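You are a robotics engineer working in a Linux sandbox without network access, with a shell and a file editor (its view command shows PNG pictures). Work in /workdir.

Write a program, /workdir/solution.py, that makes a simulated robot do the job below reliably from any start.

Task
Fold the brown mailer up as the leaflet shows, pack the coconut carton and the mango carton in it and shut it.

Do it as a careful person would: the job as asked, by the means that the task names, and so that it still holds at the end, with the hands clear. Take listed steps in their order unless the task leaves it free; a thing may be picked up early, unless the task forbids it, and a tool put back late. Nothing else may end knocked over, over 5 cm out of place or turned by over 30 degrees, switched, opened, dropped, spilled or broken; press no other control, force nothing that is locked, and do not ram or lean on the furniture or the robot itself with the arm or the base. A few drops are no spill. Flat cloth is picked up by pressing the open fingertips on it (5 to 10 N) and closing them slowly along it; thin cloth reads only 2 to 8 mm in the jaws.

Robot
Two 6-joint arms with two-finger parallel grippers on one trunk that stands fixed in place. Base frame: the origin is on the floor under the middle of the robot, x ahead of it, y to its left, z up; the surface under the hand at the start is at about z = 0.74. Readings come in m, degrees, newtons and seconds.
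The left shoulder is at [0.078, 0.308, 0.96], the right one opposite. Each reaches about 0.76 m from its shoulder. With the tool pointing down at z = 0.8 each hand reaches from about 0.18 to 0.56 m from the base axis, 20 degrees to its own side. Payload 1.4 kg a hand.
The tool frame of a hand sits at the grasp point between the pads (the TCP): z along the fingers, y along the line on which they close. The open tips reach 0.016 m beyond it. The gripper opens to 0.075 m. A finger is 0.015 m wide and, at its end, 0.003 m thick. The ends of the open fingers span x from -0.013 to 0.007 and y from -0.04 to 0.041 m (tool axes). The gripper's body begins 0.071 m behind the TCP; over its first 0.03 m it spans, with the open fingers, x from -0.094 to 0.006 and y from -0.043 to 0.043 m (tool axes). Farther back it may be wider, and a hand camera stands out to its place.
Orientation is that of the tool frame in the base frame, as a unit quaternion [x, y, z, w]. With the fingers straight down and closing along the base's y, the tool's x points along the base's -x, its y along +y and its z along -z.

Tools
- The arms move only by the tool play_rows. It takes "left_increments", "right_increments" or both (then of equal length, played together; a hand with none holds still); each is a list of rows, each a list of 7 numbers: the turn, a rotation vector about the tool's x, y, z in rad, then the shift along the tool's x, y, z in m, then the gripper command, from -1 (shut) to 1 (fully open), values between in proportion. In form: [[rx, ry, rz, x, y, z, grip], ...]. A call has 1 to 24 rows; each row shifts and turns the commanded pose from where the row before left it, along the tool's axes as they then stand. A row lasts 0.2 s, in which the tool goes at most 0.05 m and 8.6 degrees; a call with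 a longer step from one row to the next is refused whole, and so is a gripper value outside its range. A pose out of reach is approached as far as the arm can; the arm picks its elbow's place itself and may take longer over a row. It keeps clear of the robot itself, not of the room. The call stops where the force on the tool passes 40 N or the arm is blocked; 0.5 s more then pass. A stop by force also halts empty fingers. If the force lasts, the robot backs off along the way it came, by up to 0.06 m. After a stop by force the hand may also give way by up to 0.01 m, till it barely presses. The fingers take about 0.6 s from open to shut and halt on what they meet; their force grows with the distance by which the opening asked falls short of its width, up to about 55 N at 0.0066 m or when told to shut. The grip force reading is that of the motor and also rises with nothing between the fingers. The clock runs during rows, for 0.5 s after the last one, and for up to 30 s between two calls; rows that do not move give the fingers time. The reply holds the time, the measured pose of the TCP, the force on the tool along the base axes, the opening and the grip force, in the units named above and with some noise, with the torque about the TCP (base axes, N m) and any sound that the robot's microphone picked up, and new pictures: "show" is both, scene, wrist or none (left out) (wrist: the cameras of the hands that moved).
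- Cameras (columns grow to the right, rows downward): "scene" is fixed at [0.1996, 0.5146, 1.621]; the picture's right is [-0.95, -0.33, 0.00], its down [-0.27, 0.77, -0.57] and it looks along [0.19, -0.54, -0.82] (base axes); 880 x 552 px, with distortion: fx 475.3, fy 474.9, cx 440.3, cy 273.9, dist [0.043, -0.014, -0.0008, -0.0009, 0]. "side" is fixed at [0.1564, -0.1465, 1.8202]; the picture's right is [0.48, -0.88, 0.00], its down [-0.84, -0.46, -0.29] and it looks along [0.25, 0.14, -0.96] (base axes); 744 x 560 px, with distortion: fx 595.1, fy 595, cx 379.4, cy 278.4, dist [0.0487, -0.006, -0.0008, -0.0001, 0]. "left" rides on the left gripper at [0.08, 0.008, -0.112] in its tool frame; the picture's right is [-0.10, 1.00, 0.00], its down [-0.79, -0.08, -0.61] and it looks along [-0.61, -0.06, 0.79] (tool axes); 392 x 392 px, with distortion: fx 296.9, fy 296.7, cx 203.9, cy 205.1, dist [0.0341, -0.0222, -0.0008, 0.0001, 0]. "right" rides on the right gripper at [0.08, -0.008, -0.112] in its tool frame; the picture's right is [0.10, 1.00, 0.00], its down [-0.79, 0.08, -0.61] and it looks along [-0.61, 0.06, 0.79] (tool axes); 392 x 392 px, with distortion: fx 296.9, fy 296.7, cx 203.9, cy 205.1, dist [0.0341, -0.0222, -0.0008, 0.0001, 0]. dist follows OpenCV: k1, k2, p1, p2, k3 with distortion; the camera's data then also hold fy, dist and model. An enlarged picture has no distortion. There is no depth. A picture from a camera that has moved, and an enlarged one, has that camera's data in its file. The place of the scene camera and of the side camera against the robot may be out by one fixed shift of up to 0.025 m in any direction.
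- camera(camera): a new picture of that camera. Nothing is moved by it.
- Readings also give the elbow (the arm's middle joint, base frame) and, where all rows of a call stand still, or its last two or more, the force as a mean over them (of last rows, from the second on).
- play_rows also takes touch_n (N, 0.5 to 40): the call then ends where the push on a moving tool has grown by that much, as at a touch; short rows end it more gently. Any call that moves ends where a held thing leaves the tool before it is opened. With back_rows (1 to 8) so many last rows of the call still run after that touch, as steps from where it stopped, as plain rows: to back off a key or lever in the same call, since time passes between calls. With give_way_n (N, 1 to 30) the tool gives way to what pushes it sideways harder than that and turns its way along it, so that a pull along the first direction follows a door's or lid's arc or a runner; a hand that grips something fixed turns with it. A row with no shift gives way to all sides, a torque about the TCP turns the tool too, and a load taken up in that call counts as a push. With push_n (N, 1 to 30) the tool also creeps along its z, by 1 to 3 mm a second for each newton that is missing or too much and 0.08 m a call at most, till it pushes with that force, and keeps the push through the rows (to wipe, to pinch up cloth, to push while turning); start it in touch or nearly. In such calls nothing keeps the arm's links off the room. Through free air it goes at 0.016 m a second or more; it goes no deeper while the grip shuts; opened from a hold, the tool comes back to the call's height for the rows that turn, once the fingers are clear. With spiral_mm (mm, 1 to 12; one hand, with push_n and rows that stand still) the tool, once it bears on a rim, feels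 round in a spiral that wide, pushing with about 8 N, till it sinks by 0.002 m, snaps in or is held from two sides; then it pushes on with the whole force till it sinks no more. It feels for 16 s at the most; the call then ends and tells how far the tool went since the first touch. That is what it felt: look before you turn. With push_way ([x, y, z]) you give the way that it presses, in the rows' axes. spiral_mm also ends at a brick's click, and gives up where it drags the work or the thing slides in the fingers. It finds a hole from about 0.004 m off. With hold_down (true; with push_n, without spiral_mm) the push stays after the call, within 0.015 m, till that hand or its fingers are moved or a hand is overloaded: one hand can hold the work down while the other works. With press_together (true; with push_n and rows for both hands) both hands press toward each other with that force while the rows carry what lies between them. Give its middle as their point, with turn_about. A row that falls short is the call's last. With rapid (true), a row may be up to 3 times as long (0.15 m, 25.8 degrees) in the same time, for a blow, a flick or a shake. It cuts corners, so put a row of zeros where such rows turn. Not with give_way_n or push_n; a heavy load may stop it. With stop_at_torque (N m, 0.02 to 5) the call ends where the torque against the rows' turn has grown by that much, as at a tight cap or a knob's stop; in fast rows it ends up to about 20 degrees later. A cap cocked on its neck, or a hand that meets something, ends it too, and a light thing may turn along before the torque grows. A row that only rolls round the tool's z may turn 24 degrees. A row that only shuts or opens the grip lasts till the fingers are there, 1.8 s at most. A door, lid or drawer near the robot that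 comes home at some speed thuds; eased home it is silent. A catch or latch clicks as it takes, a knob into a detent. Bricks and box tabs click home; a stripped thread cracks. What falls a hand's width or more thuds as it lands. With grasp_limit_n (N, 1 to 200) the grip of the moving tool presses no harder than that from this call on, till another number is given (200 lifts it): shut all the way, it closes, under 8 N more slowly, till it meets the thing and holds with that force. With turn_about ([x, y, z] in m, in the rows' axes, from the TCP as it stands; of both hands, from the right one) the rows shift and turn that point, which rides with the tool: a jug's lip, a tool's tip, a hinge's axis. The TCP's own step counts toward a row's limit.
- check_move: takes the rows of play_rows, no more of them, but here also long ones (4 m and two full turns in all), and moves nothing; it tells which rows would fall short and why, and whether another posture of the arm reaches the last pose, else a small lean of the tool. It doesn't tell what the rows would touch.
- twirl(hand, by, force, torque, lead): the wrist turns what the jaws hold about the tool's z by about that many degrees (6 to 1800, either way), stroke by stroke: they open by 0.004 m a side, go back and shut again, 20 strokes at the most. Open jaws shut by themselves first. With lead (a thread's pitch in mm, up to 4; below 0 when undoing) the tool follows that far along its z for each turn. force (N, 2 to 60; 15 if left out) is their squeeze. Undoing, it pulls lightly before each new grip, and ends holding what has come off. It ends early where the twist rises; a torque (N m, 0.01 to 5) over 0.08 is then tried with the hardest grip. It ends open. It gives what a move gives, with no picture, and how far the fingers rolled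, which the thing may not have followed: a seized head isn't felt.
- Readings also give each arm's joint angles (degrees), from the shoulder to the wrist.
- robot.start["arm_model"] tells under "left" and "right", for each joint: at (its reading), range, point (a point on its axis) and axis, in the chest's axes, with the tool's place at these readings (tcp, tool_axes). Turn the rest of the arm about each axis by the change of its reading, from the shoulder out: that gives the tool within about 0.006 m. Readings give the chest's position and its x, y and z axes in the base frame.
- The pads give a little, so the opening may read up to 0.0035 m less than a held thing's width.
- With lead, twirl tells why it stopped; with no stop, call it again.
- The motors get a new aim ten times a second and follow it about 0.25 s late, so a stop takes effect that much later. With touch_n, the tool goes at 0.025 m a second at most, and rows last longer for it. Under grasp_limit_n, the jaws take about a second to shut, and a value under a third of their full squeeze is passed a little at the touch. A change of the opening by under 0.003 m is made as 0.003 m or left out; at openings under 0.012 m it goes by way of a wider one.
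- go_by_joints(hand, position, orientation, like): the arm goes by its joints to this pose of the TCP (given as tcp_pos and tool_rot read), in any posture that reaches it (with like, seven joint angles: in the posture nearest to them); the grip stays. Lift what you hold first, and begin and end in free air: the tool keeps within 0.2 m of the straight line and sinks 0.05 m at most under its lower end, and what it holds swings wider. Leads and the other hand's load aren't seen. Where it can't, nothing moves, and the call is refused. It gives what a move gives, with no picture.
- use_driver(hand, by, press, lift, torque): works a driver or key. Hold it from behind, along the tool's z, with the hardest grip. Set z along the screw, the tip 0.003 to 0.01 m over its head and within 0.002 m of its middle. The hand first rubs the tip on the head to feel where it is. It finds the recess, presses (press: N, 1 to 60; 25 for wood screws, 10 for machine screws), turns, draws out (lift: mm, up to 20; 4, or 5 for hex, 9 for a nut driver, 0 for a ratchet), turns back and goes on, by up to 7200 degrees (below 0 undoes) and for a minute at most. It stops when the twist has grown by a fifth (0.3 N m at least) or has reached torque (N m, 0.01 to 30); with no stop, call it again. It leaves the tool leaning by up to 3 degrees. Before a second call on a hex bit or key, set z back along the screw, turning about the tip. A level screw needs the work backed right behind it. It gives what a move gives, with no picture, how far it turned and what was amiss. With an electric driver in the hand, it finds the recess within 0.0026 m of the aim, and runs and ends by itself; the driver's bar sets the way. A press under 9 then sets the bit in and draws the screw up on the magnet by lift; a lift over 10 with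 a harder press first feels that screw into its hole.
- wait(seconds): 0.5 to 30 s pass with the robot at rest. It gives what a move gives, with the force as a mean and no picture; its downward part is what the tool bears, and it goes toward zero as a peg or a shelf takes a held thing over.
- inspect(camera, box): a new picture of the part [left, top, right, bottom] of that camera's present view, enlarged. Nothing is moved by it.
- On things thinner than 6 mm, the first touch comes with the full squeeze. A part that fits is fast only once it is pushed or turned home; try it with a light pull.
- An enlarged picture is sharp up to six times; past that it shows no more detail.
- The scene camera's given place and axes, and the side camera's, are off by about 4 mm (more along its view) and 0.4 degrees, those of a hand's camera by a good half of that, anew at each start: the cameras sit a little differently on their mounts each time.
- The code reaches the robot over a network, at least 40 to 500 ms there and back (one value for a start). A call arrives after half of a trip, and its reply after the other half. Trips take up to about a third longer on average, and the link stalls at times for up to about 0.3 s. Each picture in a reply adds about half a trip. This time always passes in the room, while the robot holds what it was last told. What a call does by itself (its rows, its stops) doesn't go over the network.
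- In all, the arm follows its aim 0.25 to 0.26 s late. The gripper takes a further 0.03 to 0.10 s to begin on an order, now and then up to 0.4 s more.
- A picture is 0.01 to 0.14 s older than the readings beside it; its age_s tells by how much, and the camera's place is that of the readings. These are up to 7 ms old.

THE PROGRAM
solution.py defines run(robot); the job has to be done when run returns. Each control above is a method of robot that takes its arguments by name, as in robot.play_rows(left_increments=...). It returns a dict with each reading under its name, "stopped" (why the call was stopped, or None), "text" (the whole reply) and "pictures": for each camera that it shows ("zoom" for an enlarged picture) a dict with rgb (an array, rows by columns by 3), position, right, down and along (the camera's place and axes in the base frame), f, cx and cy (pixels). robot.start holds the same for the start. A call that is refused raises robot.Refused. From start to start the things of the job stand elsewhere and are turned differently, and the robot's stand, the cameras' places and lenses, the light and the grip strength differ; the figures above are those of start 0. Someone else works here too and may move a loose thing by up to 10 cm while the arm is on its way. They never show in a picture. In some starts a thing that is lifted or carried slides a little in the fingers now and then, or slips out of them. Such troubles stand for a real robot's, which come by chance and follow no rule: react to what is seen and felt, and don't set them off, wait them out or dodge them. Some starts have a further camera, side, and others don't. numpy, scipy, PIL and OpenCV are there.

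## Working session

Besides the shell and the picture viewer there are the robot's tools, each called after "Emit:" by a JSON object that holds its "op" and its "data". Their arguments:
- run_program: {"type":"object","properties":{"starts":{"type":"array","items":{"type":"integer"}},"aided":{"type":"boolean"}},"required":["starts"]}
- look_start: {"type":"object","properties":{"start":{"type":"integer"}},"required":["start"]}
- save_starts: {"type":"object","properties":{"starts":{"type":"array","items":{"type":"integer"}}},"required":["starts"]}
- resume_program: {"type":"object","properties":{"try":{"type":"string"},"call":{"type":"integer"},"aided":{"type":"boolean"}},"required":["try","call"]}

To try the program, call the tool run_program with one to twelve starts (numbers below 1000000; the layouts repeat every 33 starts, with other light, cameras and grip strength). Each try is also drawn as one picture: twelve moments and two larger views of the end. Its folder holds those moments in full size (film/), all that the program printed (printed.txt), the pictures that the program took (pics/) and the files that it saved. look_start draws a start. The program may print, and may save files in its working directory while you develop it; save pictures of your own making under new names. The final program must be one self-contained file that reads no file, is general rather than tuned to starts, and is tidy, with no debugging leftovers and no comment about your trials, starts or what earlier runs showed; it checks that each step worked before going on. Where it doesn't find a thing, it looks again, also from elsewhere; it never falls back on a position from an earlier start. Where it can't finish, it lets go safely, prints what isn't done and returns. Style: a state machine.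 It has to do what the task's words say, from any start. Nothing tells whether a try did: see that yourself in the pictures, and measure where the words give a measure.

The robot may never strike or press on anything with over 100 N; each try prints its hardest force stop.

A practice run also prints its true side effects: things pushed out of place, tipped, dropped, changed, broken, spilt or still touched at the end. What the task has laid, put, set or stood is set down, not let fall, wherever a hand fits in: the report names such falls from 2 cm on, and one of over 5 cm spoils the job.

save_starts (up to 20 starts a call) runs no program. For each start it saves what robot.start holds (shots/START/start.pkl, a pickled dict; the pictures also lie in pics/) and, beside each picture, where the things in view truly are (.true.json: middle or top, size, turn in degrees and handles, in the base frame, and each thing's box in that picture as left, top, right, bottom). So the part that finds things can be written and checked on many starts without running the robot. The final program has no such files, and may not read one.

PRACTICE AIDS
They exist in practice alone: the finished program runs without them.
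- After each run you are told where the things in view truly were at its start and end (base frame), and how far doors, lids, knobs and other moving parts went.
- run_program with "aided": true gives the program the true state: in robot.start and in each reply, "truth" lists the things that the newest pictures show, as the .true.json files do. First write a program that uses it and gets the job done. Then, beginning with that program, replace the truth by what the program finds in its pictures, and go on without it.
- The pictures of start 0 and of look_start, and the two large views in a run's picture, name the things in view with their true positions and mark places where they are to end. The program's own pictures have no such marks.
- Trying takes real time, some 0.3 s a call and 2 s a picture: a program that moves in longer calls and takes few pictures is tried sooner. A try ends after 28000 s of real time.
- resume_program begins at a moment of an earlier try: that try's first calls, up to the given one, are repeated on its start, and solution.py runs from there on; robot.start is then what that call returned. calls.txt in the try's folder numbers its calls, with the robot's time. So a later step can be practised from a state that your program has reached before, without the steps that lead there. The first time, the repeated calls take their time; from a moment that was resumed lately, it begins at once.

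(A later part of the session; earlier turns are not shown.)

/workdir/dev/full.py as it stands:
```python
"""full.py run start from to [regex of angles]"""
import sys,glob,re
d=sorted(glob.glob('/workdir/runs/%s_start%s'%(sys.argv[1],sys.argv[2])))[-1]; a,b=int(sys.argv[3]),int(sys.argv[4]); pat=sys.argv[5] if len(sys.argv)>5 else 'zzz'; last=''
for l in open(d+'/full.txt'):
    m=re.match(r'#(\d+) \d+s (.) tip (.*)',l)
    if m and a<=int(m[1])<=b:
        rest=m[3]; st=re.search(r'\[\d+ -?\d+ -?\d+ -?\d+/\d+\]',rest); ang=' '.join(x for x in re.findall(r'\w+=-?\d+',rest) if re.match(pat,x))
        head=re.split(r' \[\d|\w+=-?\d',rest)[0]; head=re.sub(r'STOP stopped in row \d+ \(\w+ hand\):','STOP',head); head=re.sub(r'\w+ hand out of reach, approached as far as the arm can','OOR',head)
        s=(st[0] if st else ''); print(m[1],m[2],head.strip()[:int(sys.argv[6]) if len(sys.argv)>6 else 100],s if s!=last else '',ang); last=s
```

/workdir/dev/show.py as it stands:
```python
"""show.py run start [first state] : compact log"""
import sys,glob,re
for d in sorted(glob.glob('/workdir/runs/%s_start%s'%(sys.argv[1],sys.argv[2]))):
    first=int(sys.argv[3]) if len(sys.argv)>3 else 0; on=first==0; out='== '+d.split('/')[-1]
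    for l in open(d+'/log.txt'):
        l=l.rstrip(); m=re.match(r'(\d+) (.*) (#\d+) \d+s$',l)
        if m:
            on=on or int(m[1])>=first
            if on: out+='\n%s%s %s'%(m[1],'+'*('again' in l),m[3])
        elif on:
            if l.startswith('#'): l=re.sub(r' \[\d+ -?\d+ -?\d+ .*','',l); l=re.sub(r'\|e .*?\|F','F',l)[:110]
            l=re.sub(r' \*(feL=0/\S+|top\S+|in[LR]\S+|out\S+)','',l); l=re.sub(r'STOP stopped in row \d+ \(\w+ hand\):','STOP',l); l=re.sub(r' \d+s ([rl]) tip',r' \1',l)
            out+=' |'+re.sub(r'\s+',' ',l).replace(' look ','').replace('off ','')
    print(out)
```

```bash
cd /workdir; cat src/b_see.py
```

```text
# ---------------------------------------------------------------- pictures

CARD = 2.6              # thickness of the board
# Edges of the right half of the flat blank against the table, counter-clockwise; then its slots.
BLANK_EDGES = (
    [(11, -120.3), (90.5, -120.3), (90.5, -118.5), (118, -116.5), (142.5, -102), (142.5, -64), (139, -60.4)],
    [(143, -58.4), (157.3, -58.4), (157.3, -54.5), (224.8, -51.2), (224.8, -41)],
    [(224.8, -19), (224.8, 19)],
    [(224.8, 41), (224.8, 51.2), (157.3, 54.5), (157.3, 58.4), (143, 58.4)],
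    [(139, 60.4), (142.5, 64), (142.5, 102), (118, 116.5), (100, 117.8)],
    [(100, 128.5), (110, 136), (120, 146), (128, 157), (136, 170), (136, 205), (82, 224.5), (82, 230.5)],
    [(77, 232), (77, 266), (75, 275), (70, 282), (62, 286), (55, 287), (0, 287)],
    [(84.4, 18), (84.4, 42), (88.9, 42), (88.9, 18), (84.4, 18)],
    [(84.4, -42), (84.4, -18), (88.9, -18), (88.9, -42), (84.4, -42)],
)
# A finger's section: distance from its tip, reach of its slanted side, thickness.
FINGER_SHAPE = ((0, -5, 3), (8, -13, 4), (30, -36, 8), (42, -50, 14), (60, -76, 22), (68, -94, 25), (78, -94, 25))
SCENE_SPREAD = np.array([0.007] * 3 + [15.0] * 3)     # of the scene camera's turn (rad) and shift


def edge_samples(lines, step):
    """Points along the lines and their mirror images, with outward normals."""
    points, normals = [], []
    for line in lines:
        for a, b in zip(np.array(line, float), np.array(line[1:], float)):
            count = int(np.linalg.norm(b - a) / step)
            du, dv = unit(b - a)
            for share in (np.arange(count) + 0.5) / max(count, 1):
                u, v = a + share * (b - a)
                points += [(u, v, CARD), (-u, v, CARD)]
                normals += [(dv, -du, 0), (-dv, -du, 0)]
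    return np.array(points), np.array(normals)


BLANK_POINTS, BLANK_NORMALS = edge_samples(BLANK_EDGES, 4.0)


def hand_shape(gap):
    """Convex pieces of a gripper, from its fingertips in tool axes."""
    pieces = [[(x, sign * (gap / 2 + y), -back) for back, slant, thick in pair
               for x in (slant, 6.5) for y in (0, thick)]
              for sign in (1, -1) for pair in zip(FINGER_SHAPE, FINGER_SHAPE[1:])]
    pieces.append([(x, y, z) for x in (-94, 6) for y in (-46, 46) for z in (-117, -78)])
    return np.array(pieces, float)


def arm_balls(side, tip, axes):
    """Balls (middle, radius) that cover an arm and its hand camera."""
    joints = [point for point, _ in posture(side, tip, axes)[0][:5]]
    chain = zip(joints, joints[1:] + [tip - 115 * axes[:, 2]], (65, 58, 52, 50, 52))
    balls = [(a + share * (b - a), radius) for a, b, radius in chain for share in np.linspace(0, 1, 9)]
    return balls + [(tip + axes @ [x, 0, -135], 34) for x in (30, 60, 90)]


class Camera:
    """A pinhole camera with distortion; the rows of axes are right, down and along."""

    def __init__(self, origin, axes, lens):
        self.origin, self.axes, self.lens = origin, axes, lens

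    @classmethod
    def of(cls, picture):
        lens = (picture["f"], picture.get("fy", picture["f"]), picture["cx"], picture["cy"],
                *picture.get("dist", (0, 0, 0, 0, 0)))
        return cls(np.array(picture["position"]) * 1000 - TABLE,
                   np.array([picture["right"], picture["down"], picture["along"]]), lens)

    def moved(self, change, pivot):
        turn = rotation(change[:3])
        return Camera(pivot + turn @ (self.origin - pivot) + change[3:], self.axes @ turn.T, self.lens)

    def depth(self, points):
        return (points - self.origin) @ self.axes[2]

    def project(self, points):
        fx, fy, cx, cy, k1, k2, p1, p2, k3 = self.lens
        seen = (points - self.origin) @ self.axes.T
        depth = np.maximum(seen[..., 2], 5.0)
        x, y = seen[..., 0] / depth, seen[..., 1] / depth
        r2 = np.minimum(x * x + y * y, 1.5)
        scale = 1 + r2 * (k1 + r2 * (k2 + r2 * k3))
        return np.stack([fx * (x * scale + 3 * p2 * x * x + 2 * p1 * x * y + p2 * y * y) + cx,
                         fy * (y * scale + 3 * p1 * y * y + 2 * p2 * x * y + p1 * x * x) + cy], axis=-1)


class View:
    """A picture, its camera, and where the robot hides the scene in it."""

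    def __init__(self, picture):
        self.rgb = np.asarray(picture["rgb"])
        self.camera = Camera.of(picture)
        self.log = np.log(cv2.GaussianBlur(self.rgb.astype(np.float32), (0, 0), 1.0) + 4)
        red, green, blue = np.moveaxis(self.log, 2, 0)
        self.likeness = {"mailer": 3 * green - red - blue, "coconut": blue - red, "mango": red - blue + (green - blue) / 2}
        self.cardness, self.light = self.likeness["mailer"], (red + green) / 2
        self.hidden = np.zeros(self.rgb.shape[:2], np.uint8)

    def hide(self, pieces, margin):
        mask = np.zeros_like(self.hidden)
        for piece in pieces:
            outline = np.clip(self.camera.project(piece), -5000, 5000).astype(np.int32)
            cv2.fillConvexPoly(mask, cv2.convexHull(outline), 1)
        self.hidden |= cv2.dilate(mask, np.ones((2 * margin + 1,) * 2, np.uint8))

    def hide_balls(self, balls):
        for middle, radius in balls:
            depth, distance = self.camera.depth(middle), np.linalg.norm(middle - self.camera.origin)
            if depth > 0.5 * distance:
                size = self.camera.lens[0] * radius * distance / depth ** 2
                cv2.circle(self.hidden, tuple(self.camera.project(middle).astype(int).tolist()), int(size), 1, -1)

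    def sample(self, image, pixels):
        return map_coordinates(image, [pixels[..., 1], pixels[..., 0]], order=1, mode="nearest")

    def clear(self, pixels):
        return map_coordinates(self.hidden, [pixels[..., 1], pixels[..., 0]], order=0, cval=1) == 0


def across_edges(camera, points, normals):
    """Pixels of edge points on the table, and the outward directions across the edges there."""
    pixels = camera.project(points)
    along = camera.project(points + np.cross(UP, normals)) - pixels
    across = along[:, ::-1] * [1, -1] / np.linalg.norm(along, axis=1, keepdims=True)
    outward = np.sign(((camera.project(points + normals) - pixels) * across).sum(axis=1))
    return pixels, across * outward[:, None]


def peak(profiles):
    """Place (in samples, between them too) and height of each row's maximum."""
    index = profiles[:, 1:-1].argmax(axis=1) + 1
    before, top, after = (profiles[np.arange(len(index)), index + k] for k in (-1, 0, 1))
    return index + np.clip((after - before) / np.maximum(4 * top - 2 * before - 2 * after, 1e-6), -1, 1), top


def fit_outline(view, frame, pivot, start, spread, windows):
    """The change of the camera's pose that lays the flat blank's outline on its picture.

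    Returns the change, its information matrix, and how many of how many edge points agree."""
    points, normals = frame.world(BLANK_POINTS), BLANK_NORMALS @ frame.axes.T
    change = np.array(start, float)
    for window in windows:
        camera = view.camera.moved(change, pivot)
        pixels, across = across_edges(camera, points, normals)
        seen = view.clear(pixels) & (camera.depth(points) > 50)
        if seen.sum() < 20:
            return change, np.zeros((6, 6)), 0, 1
        pixels, across = pixels[seen], across[seen]
        offsets = np.arange(-window - 2, window + 2.1, 0.5)
        grid = pixels[:, None] + offsets[:, None] * across[:, None]
        values, clear = view.sample(view.cardness, grid), view.clear(grid)
        place, height = peak((values[:, :-4] - values[:, 4:]) * (clear[:, :-4] & clear[:, 4:]))
        found = height > 0.08
        edges = (pixels + (offsets[2] + place[:, None] / 2) * across)[found]
        used, across = points[seen][found], across[found]

        def misfit(x):
            off = ((view.camera.moved(x, pivot).project(used) - edges) * across).sum(axis=1)
            return np.r_[off, (x - start) / spread * window / 4]

        fit = least_squares(misfit, change, loss="cauchy", f_scale=window / 6, x_scale=spread)
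        change = fit.x
    return change, fit.jac.T @ fit.jac * 2, int((np.abs(fit.fun[:-6]) < 1.2).sum()), int(seen.sum())


def coarse_turn(view, frame, change, pivot, reach):
    """Adds to a camera's change the pan and tilt, of up to reach pixels, that best match the outline."""
    camera = view.camera.moved(change, pivot)
    points = frame.world(BLANK_POINTS)
    pixels, across = across_edges(camera, points, BLANK_NORMALS @ frame.axes.T)
    ahead = camera.depth(points) > 50
    steps = np.arange(-reach, reach + 1, 3)
    slides = np.stack(np.meshgrid(steps, steps), axis=-1).reshape(-1, 1, 2)
    inner, outer = pixels[ahead] - 5 * across[ahead] + slides, pixels[ahead] + 5 * across[ahead] + slides
    contrast = np.clip(view.sample(view.cardness, inner) - view.sample(view.cardness, outer), -0.3, 0.3)
    right, down = slides[(contrast * view.clear(inner) * view.clear(outer)).sum(axis=1).argmax(), 0]
    turn = (camera.axes[0] * down - camera.axes[1] * right) / camera.lens[0]
    return change + np.r_[turn, np.cross(turn, pivot - camera.origin)]


class Calibration:
    """Both arms' error models and the flat blank's place, from hand-camera pictures of the blank."""

    def __init__(self, arms, frame):
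        self.arms, self.first, self.frame = arms, frame, frame
        self.size = len(ARM_SPREAD)
        self.normal = np.diag(1 / np.r_[ARM_SPREAD, ARM_SPREAD, 0.05, 20, 20] ** 2)
        self.pull, self.values = np.zeros((2, 2 * self.size + 3))
        self.pictures = {}

    def add(self, arm, view, place):
        """Takes in one picture; tells whether the blank was recognised in it."""
        tip, axes = arm.reading()
        terms = np.zeros((6, len(self.values)))
        first = self.size * self.arms.index(arm)
        terms[:, first:first + self.size] = error_terms(arm.side, tip, axes)
        terms[:, -3] = -np.r_[UP, np.cross(UP, tip - self.first.origin)]
        terms[3:5, -2:] = -np.eye(2)
        expected = terms @ self.values
        spread = np.array([0.06] * 3 + [10.0] * 3)
        for start in (expected, coarse_turn(view, self.first, expected, tip, 72)):
            change, information, agree, seen = fit_outline(view, self.first, tip, start, spread,
                                                           (24, 18, 13, 9, 6, 4, 3, 3))
            if agree > max(50, 0.75 * seen):
                break
        else:
            return False
        weight = np.linalg.inv(np.linalg.inv(information) + np.diag([0.0035 ** 2] * 3 + [0.6 ** 2] * 3))
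        self.pictures[arm.name, place] = terms, change, information
        self.normal += terms.T @ weight @ terms
        self.pull += terms.T @ weight @ change
        self.values = np.linalg.solve(self.normal, self.pull)
        for k, each in enumerate(self.arms):
            each.model = self.values[k * self.size:(k + 1) * self.size]
        yaw, x, y = self.values[-3:]
        self.frame = self.first.moved(x, y, np.degrees(yaw))
        return True

    def trims(self):
        """For each arm and place, the change of the camera's pose there that the model leaves over."""
        doubt = np.diag([0.006 ** -2] * 3 + [1.5 ** -2] * 3)
        return {key: np.linalg.solve(information + doubt, information @ (change - terms @ self.values))
                for key, (terms, change, information) in self.pictures.items()}


# ---------------------------------------------------------------- things made of flat panels

def whole(half):
    return half + [(-u, v) for u, v in half[::-1]]


EAR_OUTLINE = [(89.5, 60.4), (139, 60.4), (142.5, 64), (142.5, 102), (118, 116.5), (89.5, 118.5)]
# The mailer's panels as they lie in the blank: parent, place of the crease, outline.
MIDDLE_PANELS = {
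    "floor": (None, 0.0, whole([(93.2, -56.5), (93.2, 56.5)])),
    "front": ("floor", -56.5, whole([(90.5, -120.3), (90.5, -56.5)])),
    "back": ("floor", 56.5, whole([(90.5, 56.5), (90.5, 119.4)])),
    "lid": ("back", 119.4, whole([(82.5, 119.4), (82.5, 229.8)])),
    "tuck": ("lid", 229.1, whole([(77, 229.1), (77, 266), (75, 275), (70, 282), (62, 286), (55, 287)])),
}
SIDE_PANELS = {
    "outer": ("floor", 93.2, [(93.2, -58.4), (157.3, -58.4), (157.3, 58.4), (93.2, 58.4)]),
    "rim": ("outer", 156.3, [(156.3, -54.5), (163, -54.3), (163, 54.3), (156.3, 54.5)]),
    "inner": ("rim", 163.0, [(163, -54.3), (224.8, -51.2), (224.8, 51.2), (163, 54.3)]),
    "front ear": ("front", 89.5, [(u, -v) for u, v in EAR_OUTLINE]),
    "back ear": ("back", 89.5, EAR_OUTLINE),
    "wing": ("lid", 82.0, [(82, 122), (100, 128.5), (110, 136), (120, 146), (128, 157), (136, 170), (136, 205),
                           (82, 224.5)]),
}
CREASE_RANGE = {"front": (0, 112), "back": (0, 112), "lid": (-45, 97), "tuck": (-12, 130), "outer": (0, 97), "rim": (0, 97),
                "inner": (-12, 115), "front ear": (-60, 140), "back ear": (-15, 140), "wing": (-15, 130)}


class Shape:
    """Convex panels, each with an outline in its own plane."""

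    def __init__(self, name, outlines, thickness):
        self.name, self.thickness = name, thickness
        self.sides, samples = [], []
        for index, outline in enumerate(outlines):
            corners = np.array(outline, float)
            runs = np.roll(corners, -1, axis=0) - corners
            normals = runs[:, ::-1] * [1, -1] / np.linalg.norm(runs, axis=1, keepdims=True)
            normals *= np.sign(normals[0] @ (corners[0] - corners.mean(axis=0)))
            self.sides.append((normals, (normals * corners).sum(axis=1)))
            for corner, run, normal in zip(corners, runs, normals):
                count = int(np.linalg.norm(run) / 4)
                samples += [(index, *(corner + run * (k + 0.5) / count), 0, *normal, 0) for k in range(count)]
        samples = np.array(samples)
        self.owner, self.points, self.normals = samples[:, 0].astype(int), samples[:, 1:4], samples[:, 4:]

    def places(self, frame, angles):
        """Each panel's axes and origin in the world."""
        axes, origins = (np.array(each) for each in zip(*self.layout(angles)))
        return frame.axes @ axes, frame.world(origins)

    def rim(self, frame, angles=None, owner=None, local=None):
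        """The world's points that lie so on these panels; if none are given, all along the panels' edges."""
        owner, local = (self.owner, self.points) if owner is None else (owner, local)
        axes, origins = self.places(frame, angles or {})
        return origins[owner] + np.einsum("nij,nj->ni", axes[owner], local)

    def pieces(self, frame, angles=None):
        points = self.rim(frame, angles)
        return [points[self.owner == index] for index in range(len(self.sides))]

    def hits(self, places, eye, points):
        """Where the ray to each point first meets a panel, as a share of the way there; and which panel."""
        shares = np.full((len(self.sides), len(points)), np.inf)
        for index, ((normals, offsets), axes, origin) in enumerate(zip(self.sides, *places)):
            start, rays = (eye - origin) @ axes, (points - eye) @ axes
            share = -start[2] / np.where(np.abs(rays[:, 2]) < 1e-6, 1e-6, rays[:, 2])
            inside = ((start[:2] + share[:, None] * rays[:, :2]) @ normals.T < offsets + 0.5).all(axis=1) & (share > 0)
            shares[index, inside] = share[inside]
        return shares.min(axis=0), shares.argmin(axis=0)

    def edges(self, frame, angles, eye):
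        """The edge points seen from an eye that have something else behind them, or lie at the foot of a wall."""
        places = self.places(frame, angles)
        axes, origins = places[0][self.owner], places[1][self.owner]
        points = origins + np.einsum("nij,nj->ni", axes, self.points)
        normals, faces = np.einsum("nij,nj->ni", axes, self.normals), axes[:, :, 2]
        distance = np.linalg.norm(points - eye, axis=1)
        facing = ((eye - points) * faces).sum(axis=1) / distance
        outward = np.cross(points - eye, np.cross(faces, normals))
        length = np.linalg.norm(outward, axis=1)
        outward *= (np.sign((outward * normals).sum(axis=1)) / (length + 1e-9))[:, None]
        lift = np.sign((outward * faces).sum(axis=1)) * self.thickness / 2
        lift[(points[:, 2] < self.thickness) & (faces[:, 2] > 0.99)] = self.thickness / 2
        front, _ = self.hits(places, eye, points + lift[:, None] * faces)
        behind, other = self.hits(places, eye, points + lift[:, None] * faces + 3 * outward)
        gap = (behind - 1) * distance
        apart = gap > 3 + 5 / np.maximum(np.abs(facing), 0.1)
        foot = ~apart & (np.abs(places[0][other, 2, 2]) > np.abs(faces[:, 2]) + 0.5) & (np.abs(facing) > 0.1)
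        local = self.points + np.where(foot[:, None], (np.sign(facing)[:, None] * UP - self.normals) * self.thickness / 2,
                                       lift[:, None] * UP)
        seen = ((front - 1) * distance > -5) & (apart | foot) & (length > 0.3 * distance)
        return Edges(self.owner[seen], local[seen], (origins + np.einsum("nij,nj->ni", axes, local))[seen], outward[seen],
                     np.isinf(gap[seen]))


class Edges(NamedTuple):
    """Edge points: their panel, place on it and in the world, outward way, and whether the room is behind."""
    owner: np.ndarray
    local: np.ndarray
    points: np.ndarray
    outward: np.ndarray
    free: np.ndarray


class Mailer(Shape):
    """Its creases are named by their flap and its side: 1 right, -1 left, 0 middle."""
    contrast, shading = 0.3, 3.0

    def __init__(self):
        self.panels = {(name, 0): panel for name, panel in MIDDLE_PANELS.items()}
        self.panels.update({(name, side): (parent, side * crease, [(side * u, v) for u, v in outline])
                            for side in (1, -1) for name, (parent, crease, outline) in SIDE_PANELS.items()})
        super().__init__("mailer", [outline for _, _, outline in self.panels.values()], CARD)

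    def layout(self, angles):
        places = {}
        for (name, side), (parent, crease, _) in self.panels.items():
            axes, origin = places.get((parent, side)) or places.get((parent, 0), (np.eye(3), CARD / 2 * UP))
            angle = angles.get((name, side), 0.0) * np.sign(crease)
            c, s = cosd(angle), sind(angle)
            turn = np.array([[c, 0, -s], [0, 1, 0], [s, 0, c]] if side else [[1, 0, 0], [0, c, -s], [0, s, c]])
            point = crease * np.eye(3)[0 if side else 1]
            places[name, side] = axes @ turn, origin + axes @ (point - turn @ point)
        return places.values()


class Carton(Shape):
    SIZE = np.array([108.0, 46.0, 21.0])
    contrast, shading = 0.9, 0.0

    def __init__(self, name):
        self.faces, outlines = [], []
        for order in ((0, 1, 2), (1, 2, 0), (2, 0, 1)):
            (a, b, c), axes = self.SIZE[list(order)] / 2, np.eye(3)[:, order]
            for sign in (1, -1):
                self.faces.append((axes, sign * c * axes[:, 2] + self.SIZE[2] / 2 * UP))
                outlines.append(whole([(a, -b), (a, b)]))
        super().__init__(name, outlines, 0.0)

    def layout(self, angles):
        return self.faces


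MAILER = Mailer()
CARTONS = {name: Carton(name) for name in ("coconut", "mango")}


def search(view, shape, angles, frame, reach, turns, cell=4.0):
    """The frame, within a reach and turns of this one, at which a thing's outline best shows; and how well."""
    eye, steps = view.camera.origin, int(reach / cell)
    half = steps + int(480 / cell)
    spots = frame.origin + cell * np.stack([*np.mgrid[-half:half + 1, -half:half + 1], np.zeros((2 * half + 1,) * 2)], -1)
    pixels = view.camera.project(spots)
    top = view.sample(view.likeness[shape.name], pixels).astype(np.float32)
    top[~view.clear(pixels) | (view.camera.depth(spots) < 50)] = np.nan
    best = (-np.inf, frame)
    for turn in turns:
        edges = shape.edges(frame.moved(0, 0, turn), angles, eye)
        every = np.flatnonzero(edges.free & (edges.points[:, 2] < 0.5 * eye[2]))
        every = every[::len(every) // 120 + 1]
        cells = []
        for offset in (-1.3 * cell, 1.3 * cell):
            rays = edges.points[every] + offset * edges.outward[every] - eye
            ground = eye - rays * (eye[2] - frame.z) / rays[:, 2:] - frame.origin
            cells.append(np.clip(np.rint(ground[:, :2] / cell).astype(int) + half - steps, 0, 2 * (half - steps)))
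        score = np.zeros((2 * steps + 1,) * 2)
        for (a, b), (c, d) in zip(*cells):
            step = top[a:a + len(score), b:b + len(score)] - top[c:c + len(score), d:d + len(score)]
            score += np.nan_to_num(np.clip(step / shape.contrast, -1, 1)) / len(every)
        x, y = cell * (np.array(np.unravel_index(score.argmax(), score.shape)) - steps)
        best = max(best, (score.max(), frame.moved(x, y, turn)), key=lambda each: each[0])
    return best[::-1]


def match(view, shape, edges, window):
    """For edge points in plain view: their index, the nearby pixel that shows an edge, the way across, and its strength."""
    camera = view.camera
    pixels = camera.project(edges.points)
    seen = np.flatnonzero(view.clear(pixels) & (camera.depth(edges.points) > 50) & (edges.free | (shape.shading > 0)))
    pixels, points, outward = pixels[seen], edges.points[seen], edges.outward[seen]
    along = camera.project(points + np.cross(points - camera.origin, outward) / 300) - pixels
    across = along[:, ::-1] * [1, -1] / (np.linalg.norm(along, axis=1, keepdims=True) + 1e-9)
    across *= np.sign(((camera.project(points + outward) - pixels) * across).sum(axis=1))[:, None]
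    offsets = np.arange(-window - 2, window + 2.1, 0.5)
    grid = pixels[:, None] + offsets[:, None] * across[:, None]
    hue, light, clear = view.sample(view.likeness[shape.name], grid), view.sample(view.light, grid), view.clear(grid)
    steps = np.maximum((hue[:, :-4] - hue[:, 4:]) * edges.free[seen, None] / shape.contrast,
                       np.abs(light[:, :-4] - light[:, 4:]) * shape.shading)
    place, height = peak(steps * (clear[:, :-4] & clear[:, 4:]))
    return seen, pixels + (offsets[2] + place[:, None] / 2) * across, across, height


def support(views, shape, frame, angles):
    """How much more the pictures speak for a thing's edges than against them; each spot of a picture counts once."""
    total = 0.0
    for view in views:
        _, pixels, _, strength = match(view, shape, shape.edges(frame, angles, view.camera.origin), 1.5)
        crowd = cKDTree(pixels).query_ball_point(pixels, 6.0, return_length=True)
        total += (3 * (np.minimum(strength, 0.6) - 0.3) / np.maximum(crowd, 3)).sum()
    return total


def fit(views, shape, frame, angles, doubt, windows, loose=(), share=0.5):
    """Moves a thing and its loose creases till its edges lie on those in the pictures.

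    Tells the frame, the angles and the share of edges that agree; a share of its outline should be in view."""
    spread = np.array([doubt, doubt, doubt / 2] + [5.0] * len(loose))
    values, agree = np.zeros(len(spread)), 0.0

    def state(x):
        return frame.moved(*x[:3]), {**angles, **{key: angles.get(key, 0.0) + by for key, by in zip(loose, x[3:])}}

    for window in windows:
        found, count = [], 0
        for view in views:
            edges = shape.edges(*state(values), view.camera.origin)
            seen, pixels, across, strength = match(view, shape, edges, window)
            good, count = strength > 0.25, count + max(len(seen), share * edges.free.sum())
            found.append((view.camera, edges.owner[seen[good]], edges.local[seen[good]], pixels[good], across[good]))
        if sum(len(each[1]) for each in found) < 12:
            return frame, angles, 0.0

        def misfit(x):
            off = [((camera.project(shape.rim(*state(x), owner, local)) - pixels) * across).sum(axis=1)
                   for camera, owner, local, pixels, across in found]
            return np.concatenate(off + [x / spread * window / 4])

        result = least_squares(misfit, values, loss="cauchy", f_scale=window / 4, x_scale=spread, xtol=1e-3, ftol=1e-3)
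        values, agree = result.x, (np.abs(result.fun[:-len(spread)]) < 2.0).sum() / count
    return *state(values), agree


def read_mailer(views, frame, angles, moved):
    """The mailer's frame and angles, near those expected save for the creases just moved; and the share of edges that agree."""
    frame, angles, _ = fit(views, MAILER, frame, angles, 6.0, (12, 8, 5, 3))
    for key in moved + moved[:-1]:
        expected = angles.get(key, 0.0)
        angles = max(({**angles, key: angle} for angle in np.arange(*CREASE_RANGE[key[0]], 3.0)),
                     key=lambda each: support(views, MAILER, frame, each) - 0.03 * abs(each[key] - expected))
    return fit(views, MAILER, frame, angles, 4.0, (6, 4, 3, 3), moved, 0.2)


def mailer_places(views, frame, angles):
    """The likeliest frames of a folded mailer that has been pushed away from this one."""
    shifts, found = np.mgrid[-105:106:5, -105:106:5, :1].reshape(3, -1).T, []
    for turn in np.arange(-24, 25, 4):
        score = 0.0
        for view in views:
            edges = Edges(*(each[::4] for each in MAILER.edges(frame.moved(0, 0, turn), angles, view.camera.origin)))
            inner, outer = (view.camera.project(edges.points + by * edges.outward + shifts[:, None]) for by in (-3.5, 3.5))
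            hue, light = (view.sample(image, inner) - view.sample(image, outer) for image in (view.cardness, view.light))
            steps = np.maximum(hue * edges.free / MAILER.contrast, np.abs(light) * MAILER.shading)
            score += ((np.minimum(steps, 0.8) - 0.3) * view.clear(inner) * view.clear(outer)).sum(axis=1)
        found.append((score.max(), frame.moved(*shifts[score.argmax(), :2], turn)))
    return [frame for _, frame in sorted(found, key=lambda each: -each[0])[:3]]


def find(view, shape, angles, frame, reach, turn):
    """Looks for a thing within a reach and a turn of a frame; tells its frame and the share of edges that agree."""
    step = 10 if isinstance(shape, Carton) else 5
    frame, _ = search(view, shape, angles, frame, reach, np.arange(-turn, turn + 1, step), 5.0)
    frame, _ = search(view, shape, angles, frame, 16, np.linspace(-step, step, 7), 2.5)
    return fit([view], shape, frame, angles, 6.0, (6, 4, 3))[::2]


class Table:
    """What the scene picture shows of the table's top: its near edge, its margins, and what stands at its back."""
    CELL = 5.0

    def __init__(self, view):
        x, y = np.mgrid[150:950:self.CELL, -650:650:self.CELL]
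        cells = np.stack([x, y, 0 * x], axis=-1)
        pixels = view.camera.project(cells)
        red, green, blue = (view.sample(view.log[..., k], pixels) for k in range(3))
        seen = view.clear(pixels)
        wood = seen & (x > 320) & (x < 620) & (np.abs(y) < 440)
        grey = red - green < 0.6 * np.median((red - green)[wood])
        yellow = 2 * green - red - blue > np.median((2 * green - red - blue)[wood]) + 0.065
        other = cv2.morphologyEx((seen & (grey | yellow)).astype(np.uint8), cv2.MORPH_OPEN, np.ones((3, 3))) > 0
        middle = np.abs(y) < 400
        beyond = (other & middle).sum(axis=1) > 0.5 * (seen & middle).sum(axis=1)
        self.near = x[beyond & (x[:, 0] < 400), 0].max(initial=150.0) + self.CELL
        self.bounds = cKDTree(np.r_[cells[other], cells[-1]][:, :2])
        self.stand = cKDTree(np.r_[cells[other & middle & (x > 520)], cells[-1]][:, :2])

    def margin(self, points):
        return self.bounds.query(points[..., :2])[0].min()

    def room(self, points):
        return self.stand.query(points[..., :2])[0].min()

    def depth(self, y, width):
        """How far ahead the table is free in a lane."""
        return self.stand.data[np.abs(self.stand.data[:, 1] - y) < width / 2, 0].min()
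```

```bash
cd /workdir; ls runs/079_start1; python dev/show.py 079 0; python dev/show.py 079 14
```

```text
calls.txt
ck_0.pkl
ck_1.pkl
ck_10.pkl
ck_11.pkl
ck_12.pkl
ck_13.pkl
ck_14.pkl
ck_15.pkl
ck_16.pkl
ck_17.pkl
ck_18.pkl
ck_19.pkl
ck_2.pkl
ck_20.pkl
ck_21.pkl
ck_22.pkl
ck_23.pkl
ck_24.pkl
ck_25.pkl
ck_3.pkl
ck_4.pkl
ck_5.pkl
ck_6.pkl
ck_7.pkl
ck_8.pkl
ck_9.pkl
data.pkl
film.png
full.txt
log.txt
out.pkl
printed.txt
solution.py
== 079_start0
0 #0 | calibrated 11111111 [340 -41 -111.5] minus truth -1.1 3.7 0.5
1 #25 | took coconut left (24, 0) gap 45.1
2 #70 | calibrated 11111111111111111111111111 [378 -0 -90.8] minus truth 0.1 5.8 0.2
3 #128 |R [379 -1 -91] 1 -1 0.4 a0.95 |#153 r 137 -86 11 F 3 -0 6 |g 32 |O -2 -0 7 STOP the force on the tool | TROUBLE stopped in row 7 (right hand): the force on the tool passed its limit at 42 N #153 |R [377 -1 -91] -1 -1 0.5 a0.93 front=-1/0 feR=12/10
3+ #164 | TROUBLE something is in the left hand's way #169 |R [376 -0 -91] -2 -0 0.7 a0.92 front=-4/0 feR=14/10
3+ #181 |R [377 -1 -91] -1 -1 0.6 a0.77 feR=13/10 |#207 r 135 -84 11 F 3 0 6 |g 32 |O -2 0 7 STOP the force on the tool p | TROUBLE stopped in row 7 (right hand): the force on the tool passed its limit at 42 N #207 |R [375 -5 -91] -1 -1 0.8 a0.90 front=-4/0 feR=19/16
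3+ #219 | TROUBLE something is in the left hand's way #224 |R [375 -5 -91] -1 -1 0.7 a0.92 front=-3/0 feR=19/16
3+ #236 | TROUBLE something is in the left hand's way #241 |R [375 -5 -91] -1 -1 0.9 a0.88 front=-4/0 feR=21/16 | TROUBLE None #253 |GAVE UP
== 079_start14
0 #0 | calibrated 11111111 [427 69 -55.1] minus truth -2.2 4.3 1.9
1 #25 | took mango right (34, 0) gap 45.5 | TROUBLE the mango carton isn't in the hand #77
1+ #79 | TROUBLE the mango carton isn't in the hand #117
1+ #119 | TROUBLE the mango carton isn't in the hand #141
1+ #143 | TROUBLE the mango carton isn't in the hand #178
1+ #180 | TROUBLE the mango carton isn't in the hand #211
1+ #213 | TROUBLE the mango carton isn't in the hand #249
1+ #251 | TROUBLE the mango carton isn't in the hand #287
1+ #289 | TROUBLE the mango carton isn't in the hand #326 | TROUBLE None #328 |GAVE UP
```

View /workdir/runs/079_start3/film.png

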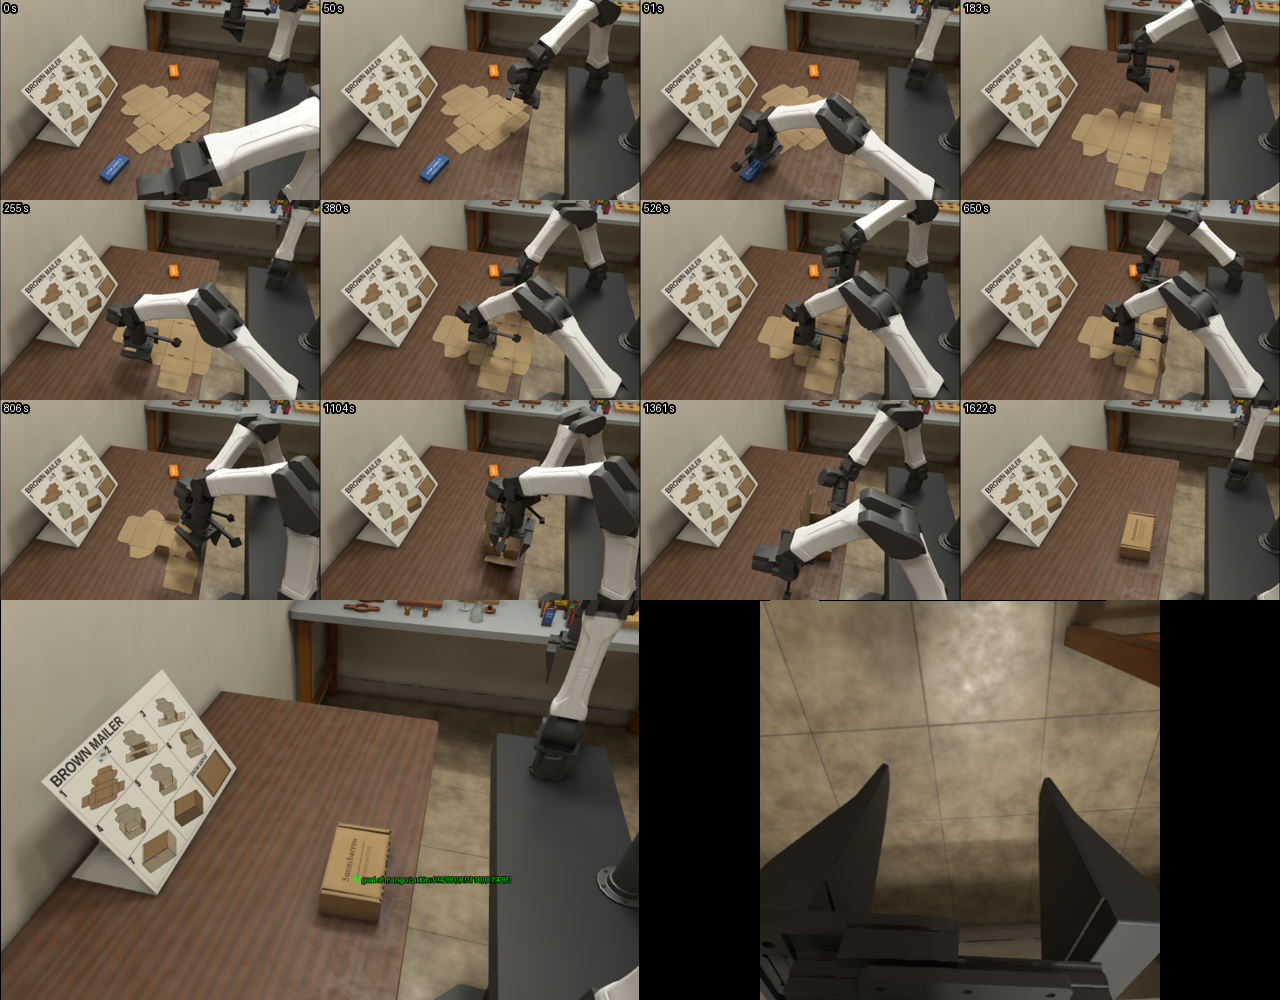

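```bash
cd /workdir; python dev/full.py 079 0 128 210 'feR|front' 130
```

```text
129 l -84 50 103 |e -62 22 8 |F -0 -1 1 |g 13 [378 -6 2 -91/0] 
130 l -22 26 94 |e -0 -2 -1 |F -1 -3 -0 |g 0  
131 l -22 28 14 |e -0 0 0 |F 0 1 1 |g 0  
132 l -21 26 3 |e 1 -2 5 |F -3 -1 10 |g 0 [378 -6 1 -91/0] 
133 l -24 27 2 |e -2 -1 -1 |F 1 1 15 |g 0  
134 l -24 26 -0 |e -2 -2 -3 |F -2 -1 24 |g 0  
135 r 186 -52 145 |e 46 18 5 |F 0 -0 0 |g 75 |O -0 -3 23  
136 r 141 -71 140 |e 1 -1 -0 |F 2 -2 0 |g 75 |O -2 -1 23  
138 r 173 -22 149 |e 3 -2 -1 |F -1 2 -0 |g 75 |O -2 -2 24  
140 r 137 -84 101 |e 4 -1 -1 |F -1 1 -0 |g 32 |O -2 -2 22  
141 r 137 -84 43 |e 3 -2 -0 |F -0 -1 2 |g 32 |O -1 -0 24  
142 r 134 -82 15 |e 0 0 -0 |F -0 -0 -0 |g 32 |O -2 -1 24  
143 r 134 -84 3 |e 0 -1 5 |F 5 1 27 |g 32 |O -1 -1 23  
144 r 115 -85 27 |e 22 -3 -4 |F 7 2 0 |g 32 |O -4 -1 24 [378 -5 1 -92/0] feR=27
145 r 115 -85 27 |e 22 -3 -4 |F 7 1 1 |g 32 |O -3 -2 24  feR=27
146 r 141 -82 22 |e 0 0 -1 |F -1 2 -1 |g 32 |O -2 0 23  feR=10
147 r 140 -83 21 |e 2 -0 -1 |F -0 -2 1 |g 32 |O -2 -1 24  feR=10
148 r 136 -80 21 |e -2 3 -0 |F 0 -2 1 |g 32 |O -1 -1 23  feR=10
149 r 139 -85 21 |e 1 -3 -0 |F 0 2 -2 |g 32 |O -2 0 23  feR=10
150 r 137 -81 22 |e -1 2 1 |F -0 1 -1 |g 32 |O -1 -1 23  feR=10
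151 r 139 -82 22 |e 1 1 0 |F -0 -0 1 |g 32 |O -1 -0 23  feR=10
152 r 138 -86 11 |e 1 -4 5 |F 10 1 19 |g 32 |O -1 -0 23  feR=10
153 r 137 -86 11 |e 35 -3 -31 |F 3 -0 6 |g 32 |O -2 -0 7 STOP the force on the tool passed its limit  feR=10
154 r 137 -80 87 |e -0 6 -3 |F 1 0 -1 |g 32  feR=10
155 r 564 -353 211 |e 4 2 -9 |F -2 1 -0 |g 75  feR=10
156 l -12 23 9 |e 11 -5 10 |F 0 0 -0 |g 0 [378 -6 2 -92/0] feR=10
157 l -12 22 9 |e 12 -5 10 |F -0 -0 -0 |g 0  feR=10
158 l -34 29 104 |e 8 2 6 |F 1 -0 -1 |g 0  feR=10
159 l -201 -27 163 |e -1 3 -7 |F -1 3 0 |g 75  feR=10
160 r 184 -54 142 |e 44 16 2 |F -1 0 1 |g 75  feR=10
161 r 138 -71 138 |e -2 -1 -2 |F 0 0 1 |g 75  feR=10
163 r 169 -21 146 |e -1 -1 -4 |F -1 2 -0 |g 75  feR=10
165 l -1 27 121 |e 21 -1 26 |F -1 -4 -0 |g 0  feR=10
166 l -4 22 20 |e 18 -6 6 |F -0 0 1 |g 0  feR=10
167 l -8 25 18 |e 14 -3 4 |F -2 -3 0 |g 0  feR=10
168 l -13 22 15 |e 9 -6 1 |F -1 0 1 |g 0  feR=10
169 l -16 25 16 |e 6 -3 2 |F -1 -3 1 |g 0  
170 r 170 -20 146 |e -1 -2 -4 |F -1 1 1 |g 75  
171 r 170 -20 146 |e -1 -2 -4 |F -1 1 1 |g 75  
172 r 169 -16 205 |e -1 2 -5 |F 1 0 -1 |g 75  feR=10
173 r 200 -28 167 |e -0 2 -3 |F 1 2 0 |g 75  feR=10
174 l -9 21 16 |e 13 -7 2 |F 1 2 -1 |g 0  feR=10
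175 l -9 20 16 |e 13 -8 2 |F 1 3 0 |g 0  feR=10
176 l -36 30 113 |e 5 2 1 |F 0 0 -2 |g 0  
177 l -209 -31 157 |e -9 -1 -13 |F 1 2 -0 |g 75  feR=10
178 r 139 -71 137 |e -1 -1 -3 |F 2 -2 0 |g 75  feR=10
180 r 170 -21 146 |e 0 -1 -4 |F -1 3 -0 |g 75  feR=10
182 l -2 27 119 |e 20 -1 24 |F -2 -2 0 |g 0  feR=10
183 l -7 23 18 |e 15 -5 4 |F 0 -1 0 |g 0  feR=10
184 l -11 23 17 |e 11 -5 3 |F 0 0 0 |g 0  feR=10
185 l -14 26 16 |e 8 -2 2 |F -0 -1 0 |g 0  feR=10
186 l -18 28 14 |e 4 -0 -0 |F -2 -3 1 |g 0  
187 l -16 25 3 |e 6 -3 5 |F -6 -1 12 |g 0 [378 -6 1 -92/0] 
188 l -19 25 1 |e 3 -3 -2 |F -1 -1 17 |g 0  
189 l -19 25 -0 |e 3 -3 -3 |F -3 2 23 |g 0  
190 r 139 -70 136 |e -1 -0 -4 |F -1 3 -1 |g 75 |O -3 1 23  feR=10
192 r 170 -20 146 |e -0 -0 -4 |F -1 1 -1 |g 75 |O -3 0 24  
194 r 133 -85 98 |e 1 -2 -3 |F -1 2 -1 |g 32 |O -4 0 24  feR=10
195 r 133 -86 41 |e -1 -3 -3 |F -1 -1 1 |g 32 |O -3 -1 24  feR=10
196 r 132 -82 16 |e -2 1 0 |F 1 -0 1 |g 32 |O -4 0 24  feR=10
197 r 133 -81 15 |e -1 2 -0 |F 0 0 0 |g 32 |O -2 -0 24  feR=10
198 r 134 -84 15 |e 1 -2 -1 |F -1 1 -1 |g 32 |O -3 0 23  feR=10
199 r 134 -81 16 |e 0 1 0 |F 1 -2 1 |g 32 |O -2 -0 24  feR=10
200 r 134 -83 3 |e 0 -1 5 |F 4 1 22 |g 32 |O -2 -1 23  feR=9
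201 r 111 -84 29 |e 19 -2 -3 |F 7 0 1 |g 32 |O -4 0 23  feR=36
202 r 111 -84 29 |e 19 -2 -3 |F 5 0 1 |g 32 |O -4 1 23  feR=36
203 r 142 -83 23 |e 1 -0 -1 |F -1 1 -1 |g 32 |O -3 1 24  feR=16
204 r 139 -83 20 |e 1 -0 -2 |F 0 -0 1 |g 32 |O -3 -0 24  feR=16
205 r 137 -81 20 |e -1 1 -1 |F -0 -1 1 |g 32 |O -3 -0 24  feR=16
206 r 137 -84 11 |e -1 -2 5 |F 11 -0 18 |g 32 |O -3 1 23  feR=16
207 r 135 -84 11 |e 33 -1 -31 |F 3 0 6 |g 32 |O -2 0 7 STOP the force on the tool passed its limit  feR=16
208 r 135 -84 11 |e 0 0 -0 |F 5 -1 7 |g 32  feR=16
209 r 135 -84 11 |e 0 0 -0 |F 3 -1 7 |g 32  feR=16
210 r 164 -81 104 |e 0 2 -3 |F -0 -1 -1 |g 32  feR=16
```

```bash
cd /workdir; python dev/full.py 079 14 25 145 'zzz' 110; cat runs/079_start14/printed.txt | tail -20
```

```text
27 r 266 -100 101 |e -3 0 1 |F -3 -5 -1 |g 75 [429 65 1 -57/0] 
29 r 332 37 53 |e 2 -2 -0 |F -3 -4 0 |g 75  
30 r 329 39 34 |e -2 0 -0 |F -0 1 2 |g 75  
32 r 329 39 9 |e -1 0 1 |F 1 0 -0 |g 75  
33 r 329 41 9 |e -1 2 1 |F 1 3 2 |g 46  
34 r 329 37 45 |e -1 -2 -1 |F 1 2 -2 |g 46  
35 r 386 -231 44 |e -2 -1 -2 |F 3 0 -1 |g 46  
36 r 388 -229 37 |e 0 0 1 |F 0 1 0 |g 46  
37 r 386 -230 19 |e -1 -0 1 |F 0 -0 1 |g 46  
38 r 388 -229 5 |e 0 1 1 |F -1 0 2 |g 46  
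39 r 388 -229 5 |e 0 1 1 |F 0 0 -1 |g 75  
40 r 393 -226 52 |e 5 4 3 |F -1 -1 -1 |g 75  
41 r 393 -225 93 |e 5 4 3 |F -0 1 -1 |g 75  
42 r 279 -696 221 |e 1 -1 1 |F -2 3 -1 |g 75  
44 r 491 -297 99 |e -2 6 -1 |F -4 -2 -0 |g 75  
46 r 277 -698 221 |e -1 -2 1 |F 1 -1 0 |g 75  
48 r 623 -342 77 |e -11 -111 24 |F -3 -2 0 |g 75  
49 r 635 -226 56 |e 1 5 3 |F -2 -2 0 |g 75  
50 r 634 -234 35 |e 1 -3 1 |F -0 -0 0 |g 75  
51 r 634 -228 34 |e 1 3 0 |F -4 -3 0 |g 75  
52 r 633 -232 34 |e 0 -1 -0 |F -2 -2 -0 |g 75  
54 r 636 -229 88 |e 2 2 -2 |F 0 0 -1 |g 75  
55 r 274 -695 220 |e -4 1 0 |F 0 -0 -1 |g 75  
57 r 618 -347 75 |e -15 -114 22 |F -4 -1 1 |g 75  
58 r 631 -233 52 |e -3 -1 -1 |F -4 -2 1 |g 75  
59 r 633 -232 34 |e -1 1 -0 |F -0 0 0 |g 75  
61 r 639 -230 91 |e 6 2 1 |F 1 0 -2 |g 75  
62 r 275 -699 221 |e -2 -3 1 |F 1 -2 0 |g 75  
64 r 625 -344 76 |e -11 -114 23 |F -3 -1 -0 |g 75  
65 r 638 -228 55 |e 2 2 2 |F -1 -1 1 |g 75  
66 r 635 -234 33 |e -1 -4 -1 |F -0 2 1 |g 75  
67 r 635 -230 33 |e -1 -0 -1 |F -1 0 -0 |g 75  
69 r 639 -226 90 |e 3 4 0 |F 1 1 -1 |g 75  
70 r 277 -696 216 |e -1 -0 -4 |F 2 -1 1 |g 75  
72 r 385 -554 154 |e -251 -324 146 |F 0 -1 2 |g 75  
73 r 493 -413 91 |e -143 -183 83 |F -2 -1 0 |g 75  
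74 r 604 -271 28 |e -32 -41 20 |F -3 -2 0 |g 75  
75 r 636 -228 10 |e 1 2 2 |F -3 -2 1 |g 75  
76 r 636 -230 8 |e 0 -0 -0 |F -3 -2 1 |g 75  
77 r 633 -234 3 |e -3 -4 -5 |F 2 2 0 |g 0  
78 r 640 -231 90 |e 5 -1 -0 |F 0 -1 -1 |g 0  
79 r 275 -696 218 |e -3 -0 -2 |F 1 -1 2 |g 75  
81 r 491 -305 99 |e -0 1 -1 |F -4 -1 -0 |g 75  
83 r 276 -697 218 |e -2 -1 -2 |F 1 -3 0 |g 75  
85 r 620 -347 75 |e -14 -116 22 |F -2 -0 1 |g 75  
86 r 632 -232 50 |e -2 -1 -3 |F 0 1 -0 |g 75  
87 r 634 -233 35 |e 1 -2 1 |F -0 0 1 |g 75  
88 r 633 -230 34 |e -0 1 -0 |F -1 -1 0 |g 75  
90 r 636 -227 90 |e 3 4 0 |F 0 0 -2 |g 75  
91 r 278 -697 220 |e -0 -2 0 |F 0 -1 1 |g 75  
93 r 623 -344 76 |e -13 -114 23 |F -4 -1 0 |g 75  
94 r 636 -228 55 |e 1 2 2 |F -4 -3 -0 |g 75  
95 r 635 -232 33 |e 0 -2 -1 |F 1 -0 1 |g 75  
96 r 634 -230 30 |e -2 -0 -4 |F 4 2 -1 |g 75  
97 r 636 -231 35 |e 1 -1 1 |F -0 -0 -2 |g 75  
98 r 635 -229 35 |e -0 1 1 |F 1 1 0 |g 75  
100 r 637 -228 89 |e 2 2 -1 |F 2 0 -1 |g 75  
101 r 277 -696 220 |e -1 -0 0 |F 2 -1 0 |g 75  
103 r 621 -345 79 |e -14 -112 26 |F -4 -1 0 |g 75  
104 r 634 -229 56 |e -1 4 3 |F -4 -3 1 |g 75  
105 r 634 -236 33 |e -0 -2 -1 |F -4 -3 0 |g 75  
106 r 633 -233 32 |e -2 1 -2 |F 0 0 -0 |g 75  
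107 r 637 -234 36 |e 2 -1 2 |F 0 0 -1 |g 75  
108 r 633 -233 33 |e -2 -0 -1 |F 3 3 -1 |g 75  
110 r 638 -229 93 |e 3 4 3 |F -1 -1 -0 |g 75  
111 r 276 -696 220 |e -2 -0 0 |F 1 -3 0 |g 75  
113 r 385 -553 153 |e -250 -320 145 |F 0 -0 0 |g 75  
114 r 497 -411 90 |e -138 -177 82 |F -2 -1 0 |g 75  
115 r 608 -267 26 |e -27 -34 18 |F -3 -2 1 |g 75  
116 r 634 -231 9 |e -0 2 1 |F -3 -3 0 |g 75  
117 r 632 -233 6 |e -3 -0 -2 |F 2 2 -0 |g 0  
118 r 638 -230 90 |e 3 4 0 |F 1 -0 -2 |g 0  
119 r 276 -695 218 |e -2 0 -2 |F 2 -2 1 |g 75  
121 r 490 -308 102 |e -1 -1 2 |F -5 -2 -0 |g 75  
123 r 276 -697 219 |e -1 -1 -1 |F 2 -1 1 |g 75  
125 r 622 -343 77 |e -12 -112 24 |F -3 -1 0 |g 75  
126 r 635 -229 53 |e 1 2 0 |F -4 -4 0 |g 75  
127 r 633 -232 34 |e -1 -1 0 |F 0 0 1 |g 75  
129 r 638 -230 90 |e 4 1 -0 |F 0 1 -1 |g 75  
130 r 274 -695 218 |e -4 0 -2 |F 1 -1 -0 |g 75  
132 r 620 -346 77 |e -14 -115 24 |F -3 -1 -0 |g 75  
133 r 633 -231 55 |e -1 0 2 |F -4 -3 0 |g 75  
134 r 632 -232 32 |e -1 -1 -2 |F 1 -0 1 |g 75  
135 r 636 -232 35 |e 2 -1 1 |F -4 -2 1 |g 75  
136 r 631 -232 30 |e -3 -1 -4 |F -0 0 -0 |g 75  
137 r 636 -231 36 |e 2 1 2 |F -2 -1 0 |g 75  
139 r 635 -231 11 |e 1 0 3 |F -0 -1 1 |g 75  
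140 r 634 -230 8 |e 0 1 0 |F -1 0 0 |g 75  
141 r 634 -230 7 |e 0 1 -1 |F -2 -2 1 |g 0  
142 r 637 -229 90 |e 4 2 0 |F 0 -0 -1 |g 0  
143 r 276 -695 219 |e -1 0 -1 |F 1 -1 1 |g 75  
145 r 491 -302 99 |e 0 3 -1 |F -4 -1 -0 |g 75  
```

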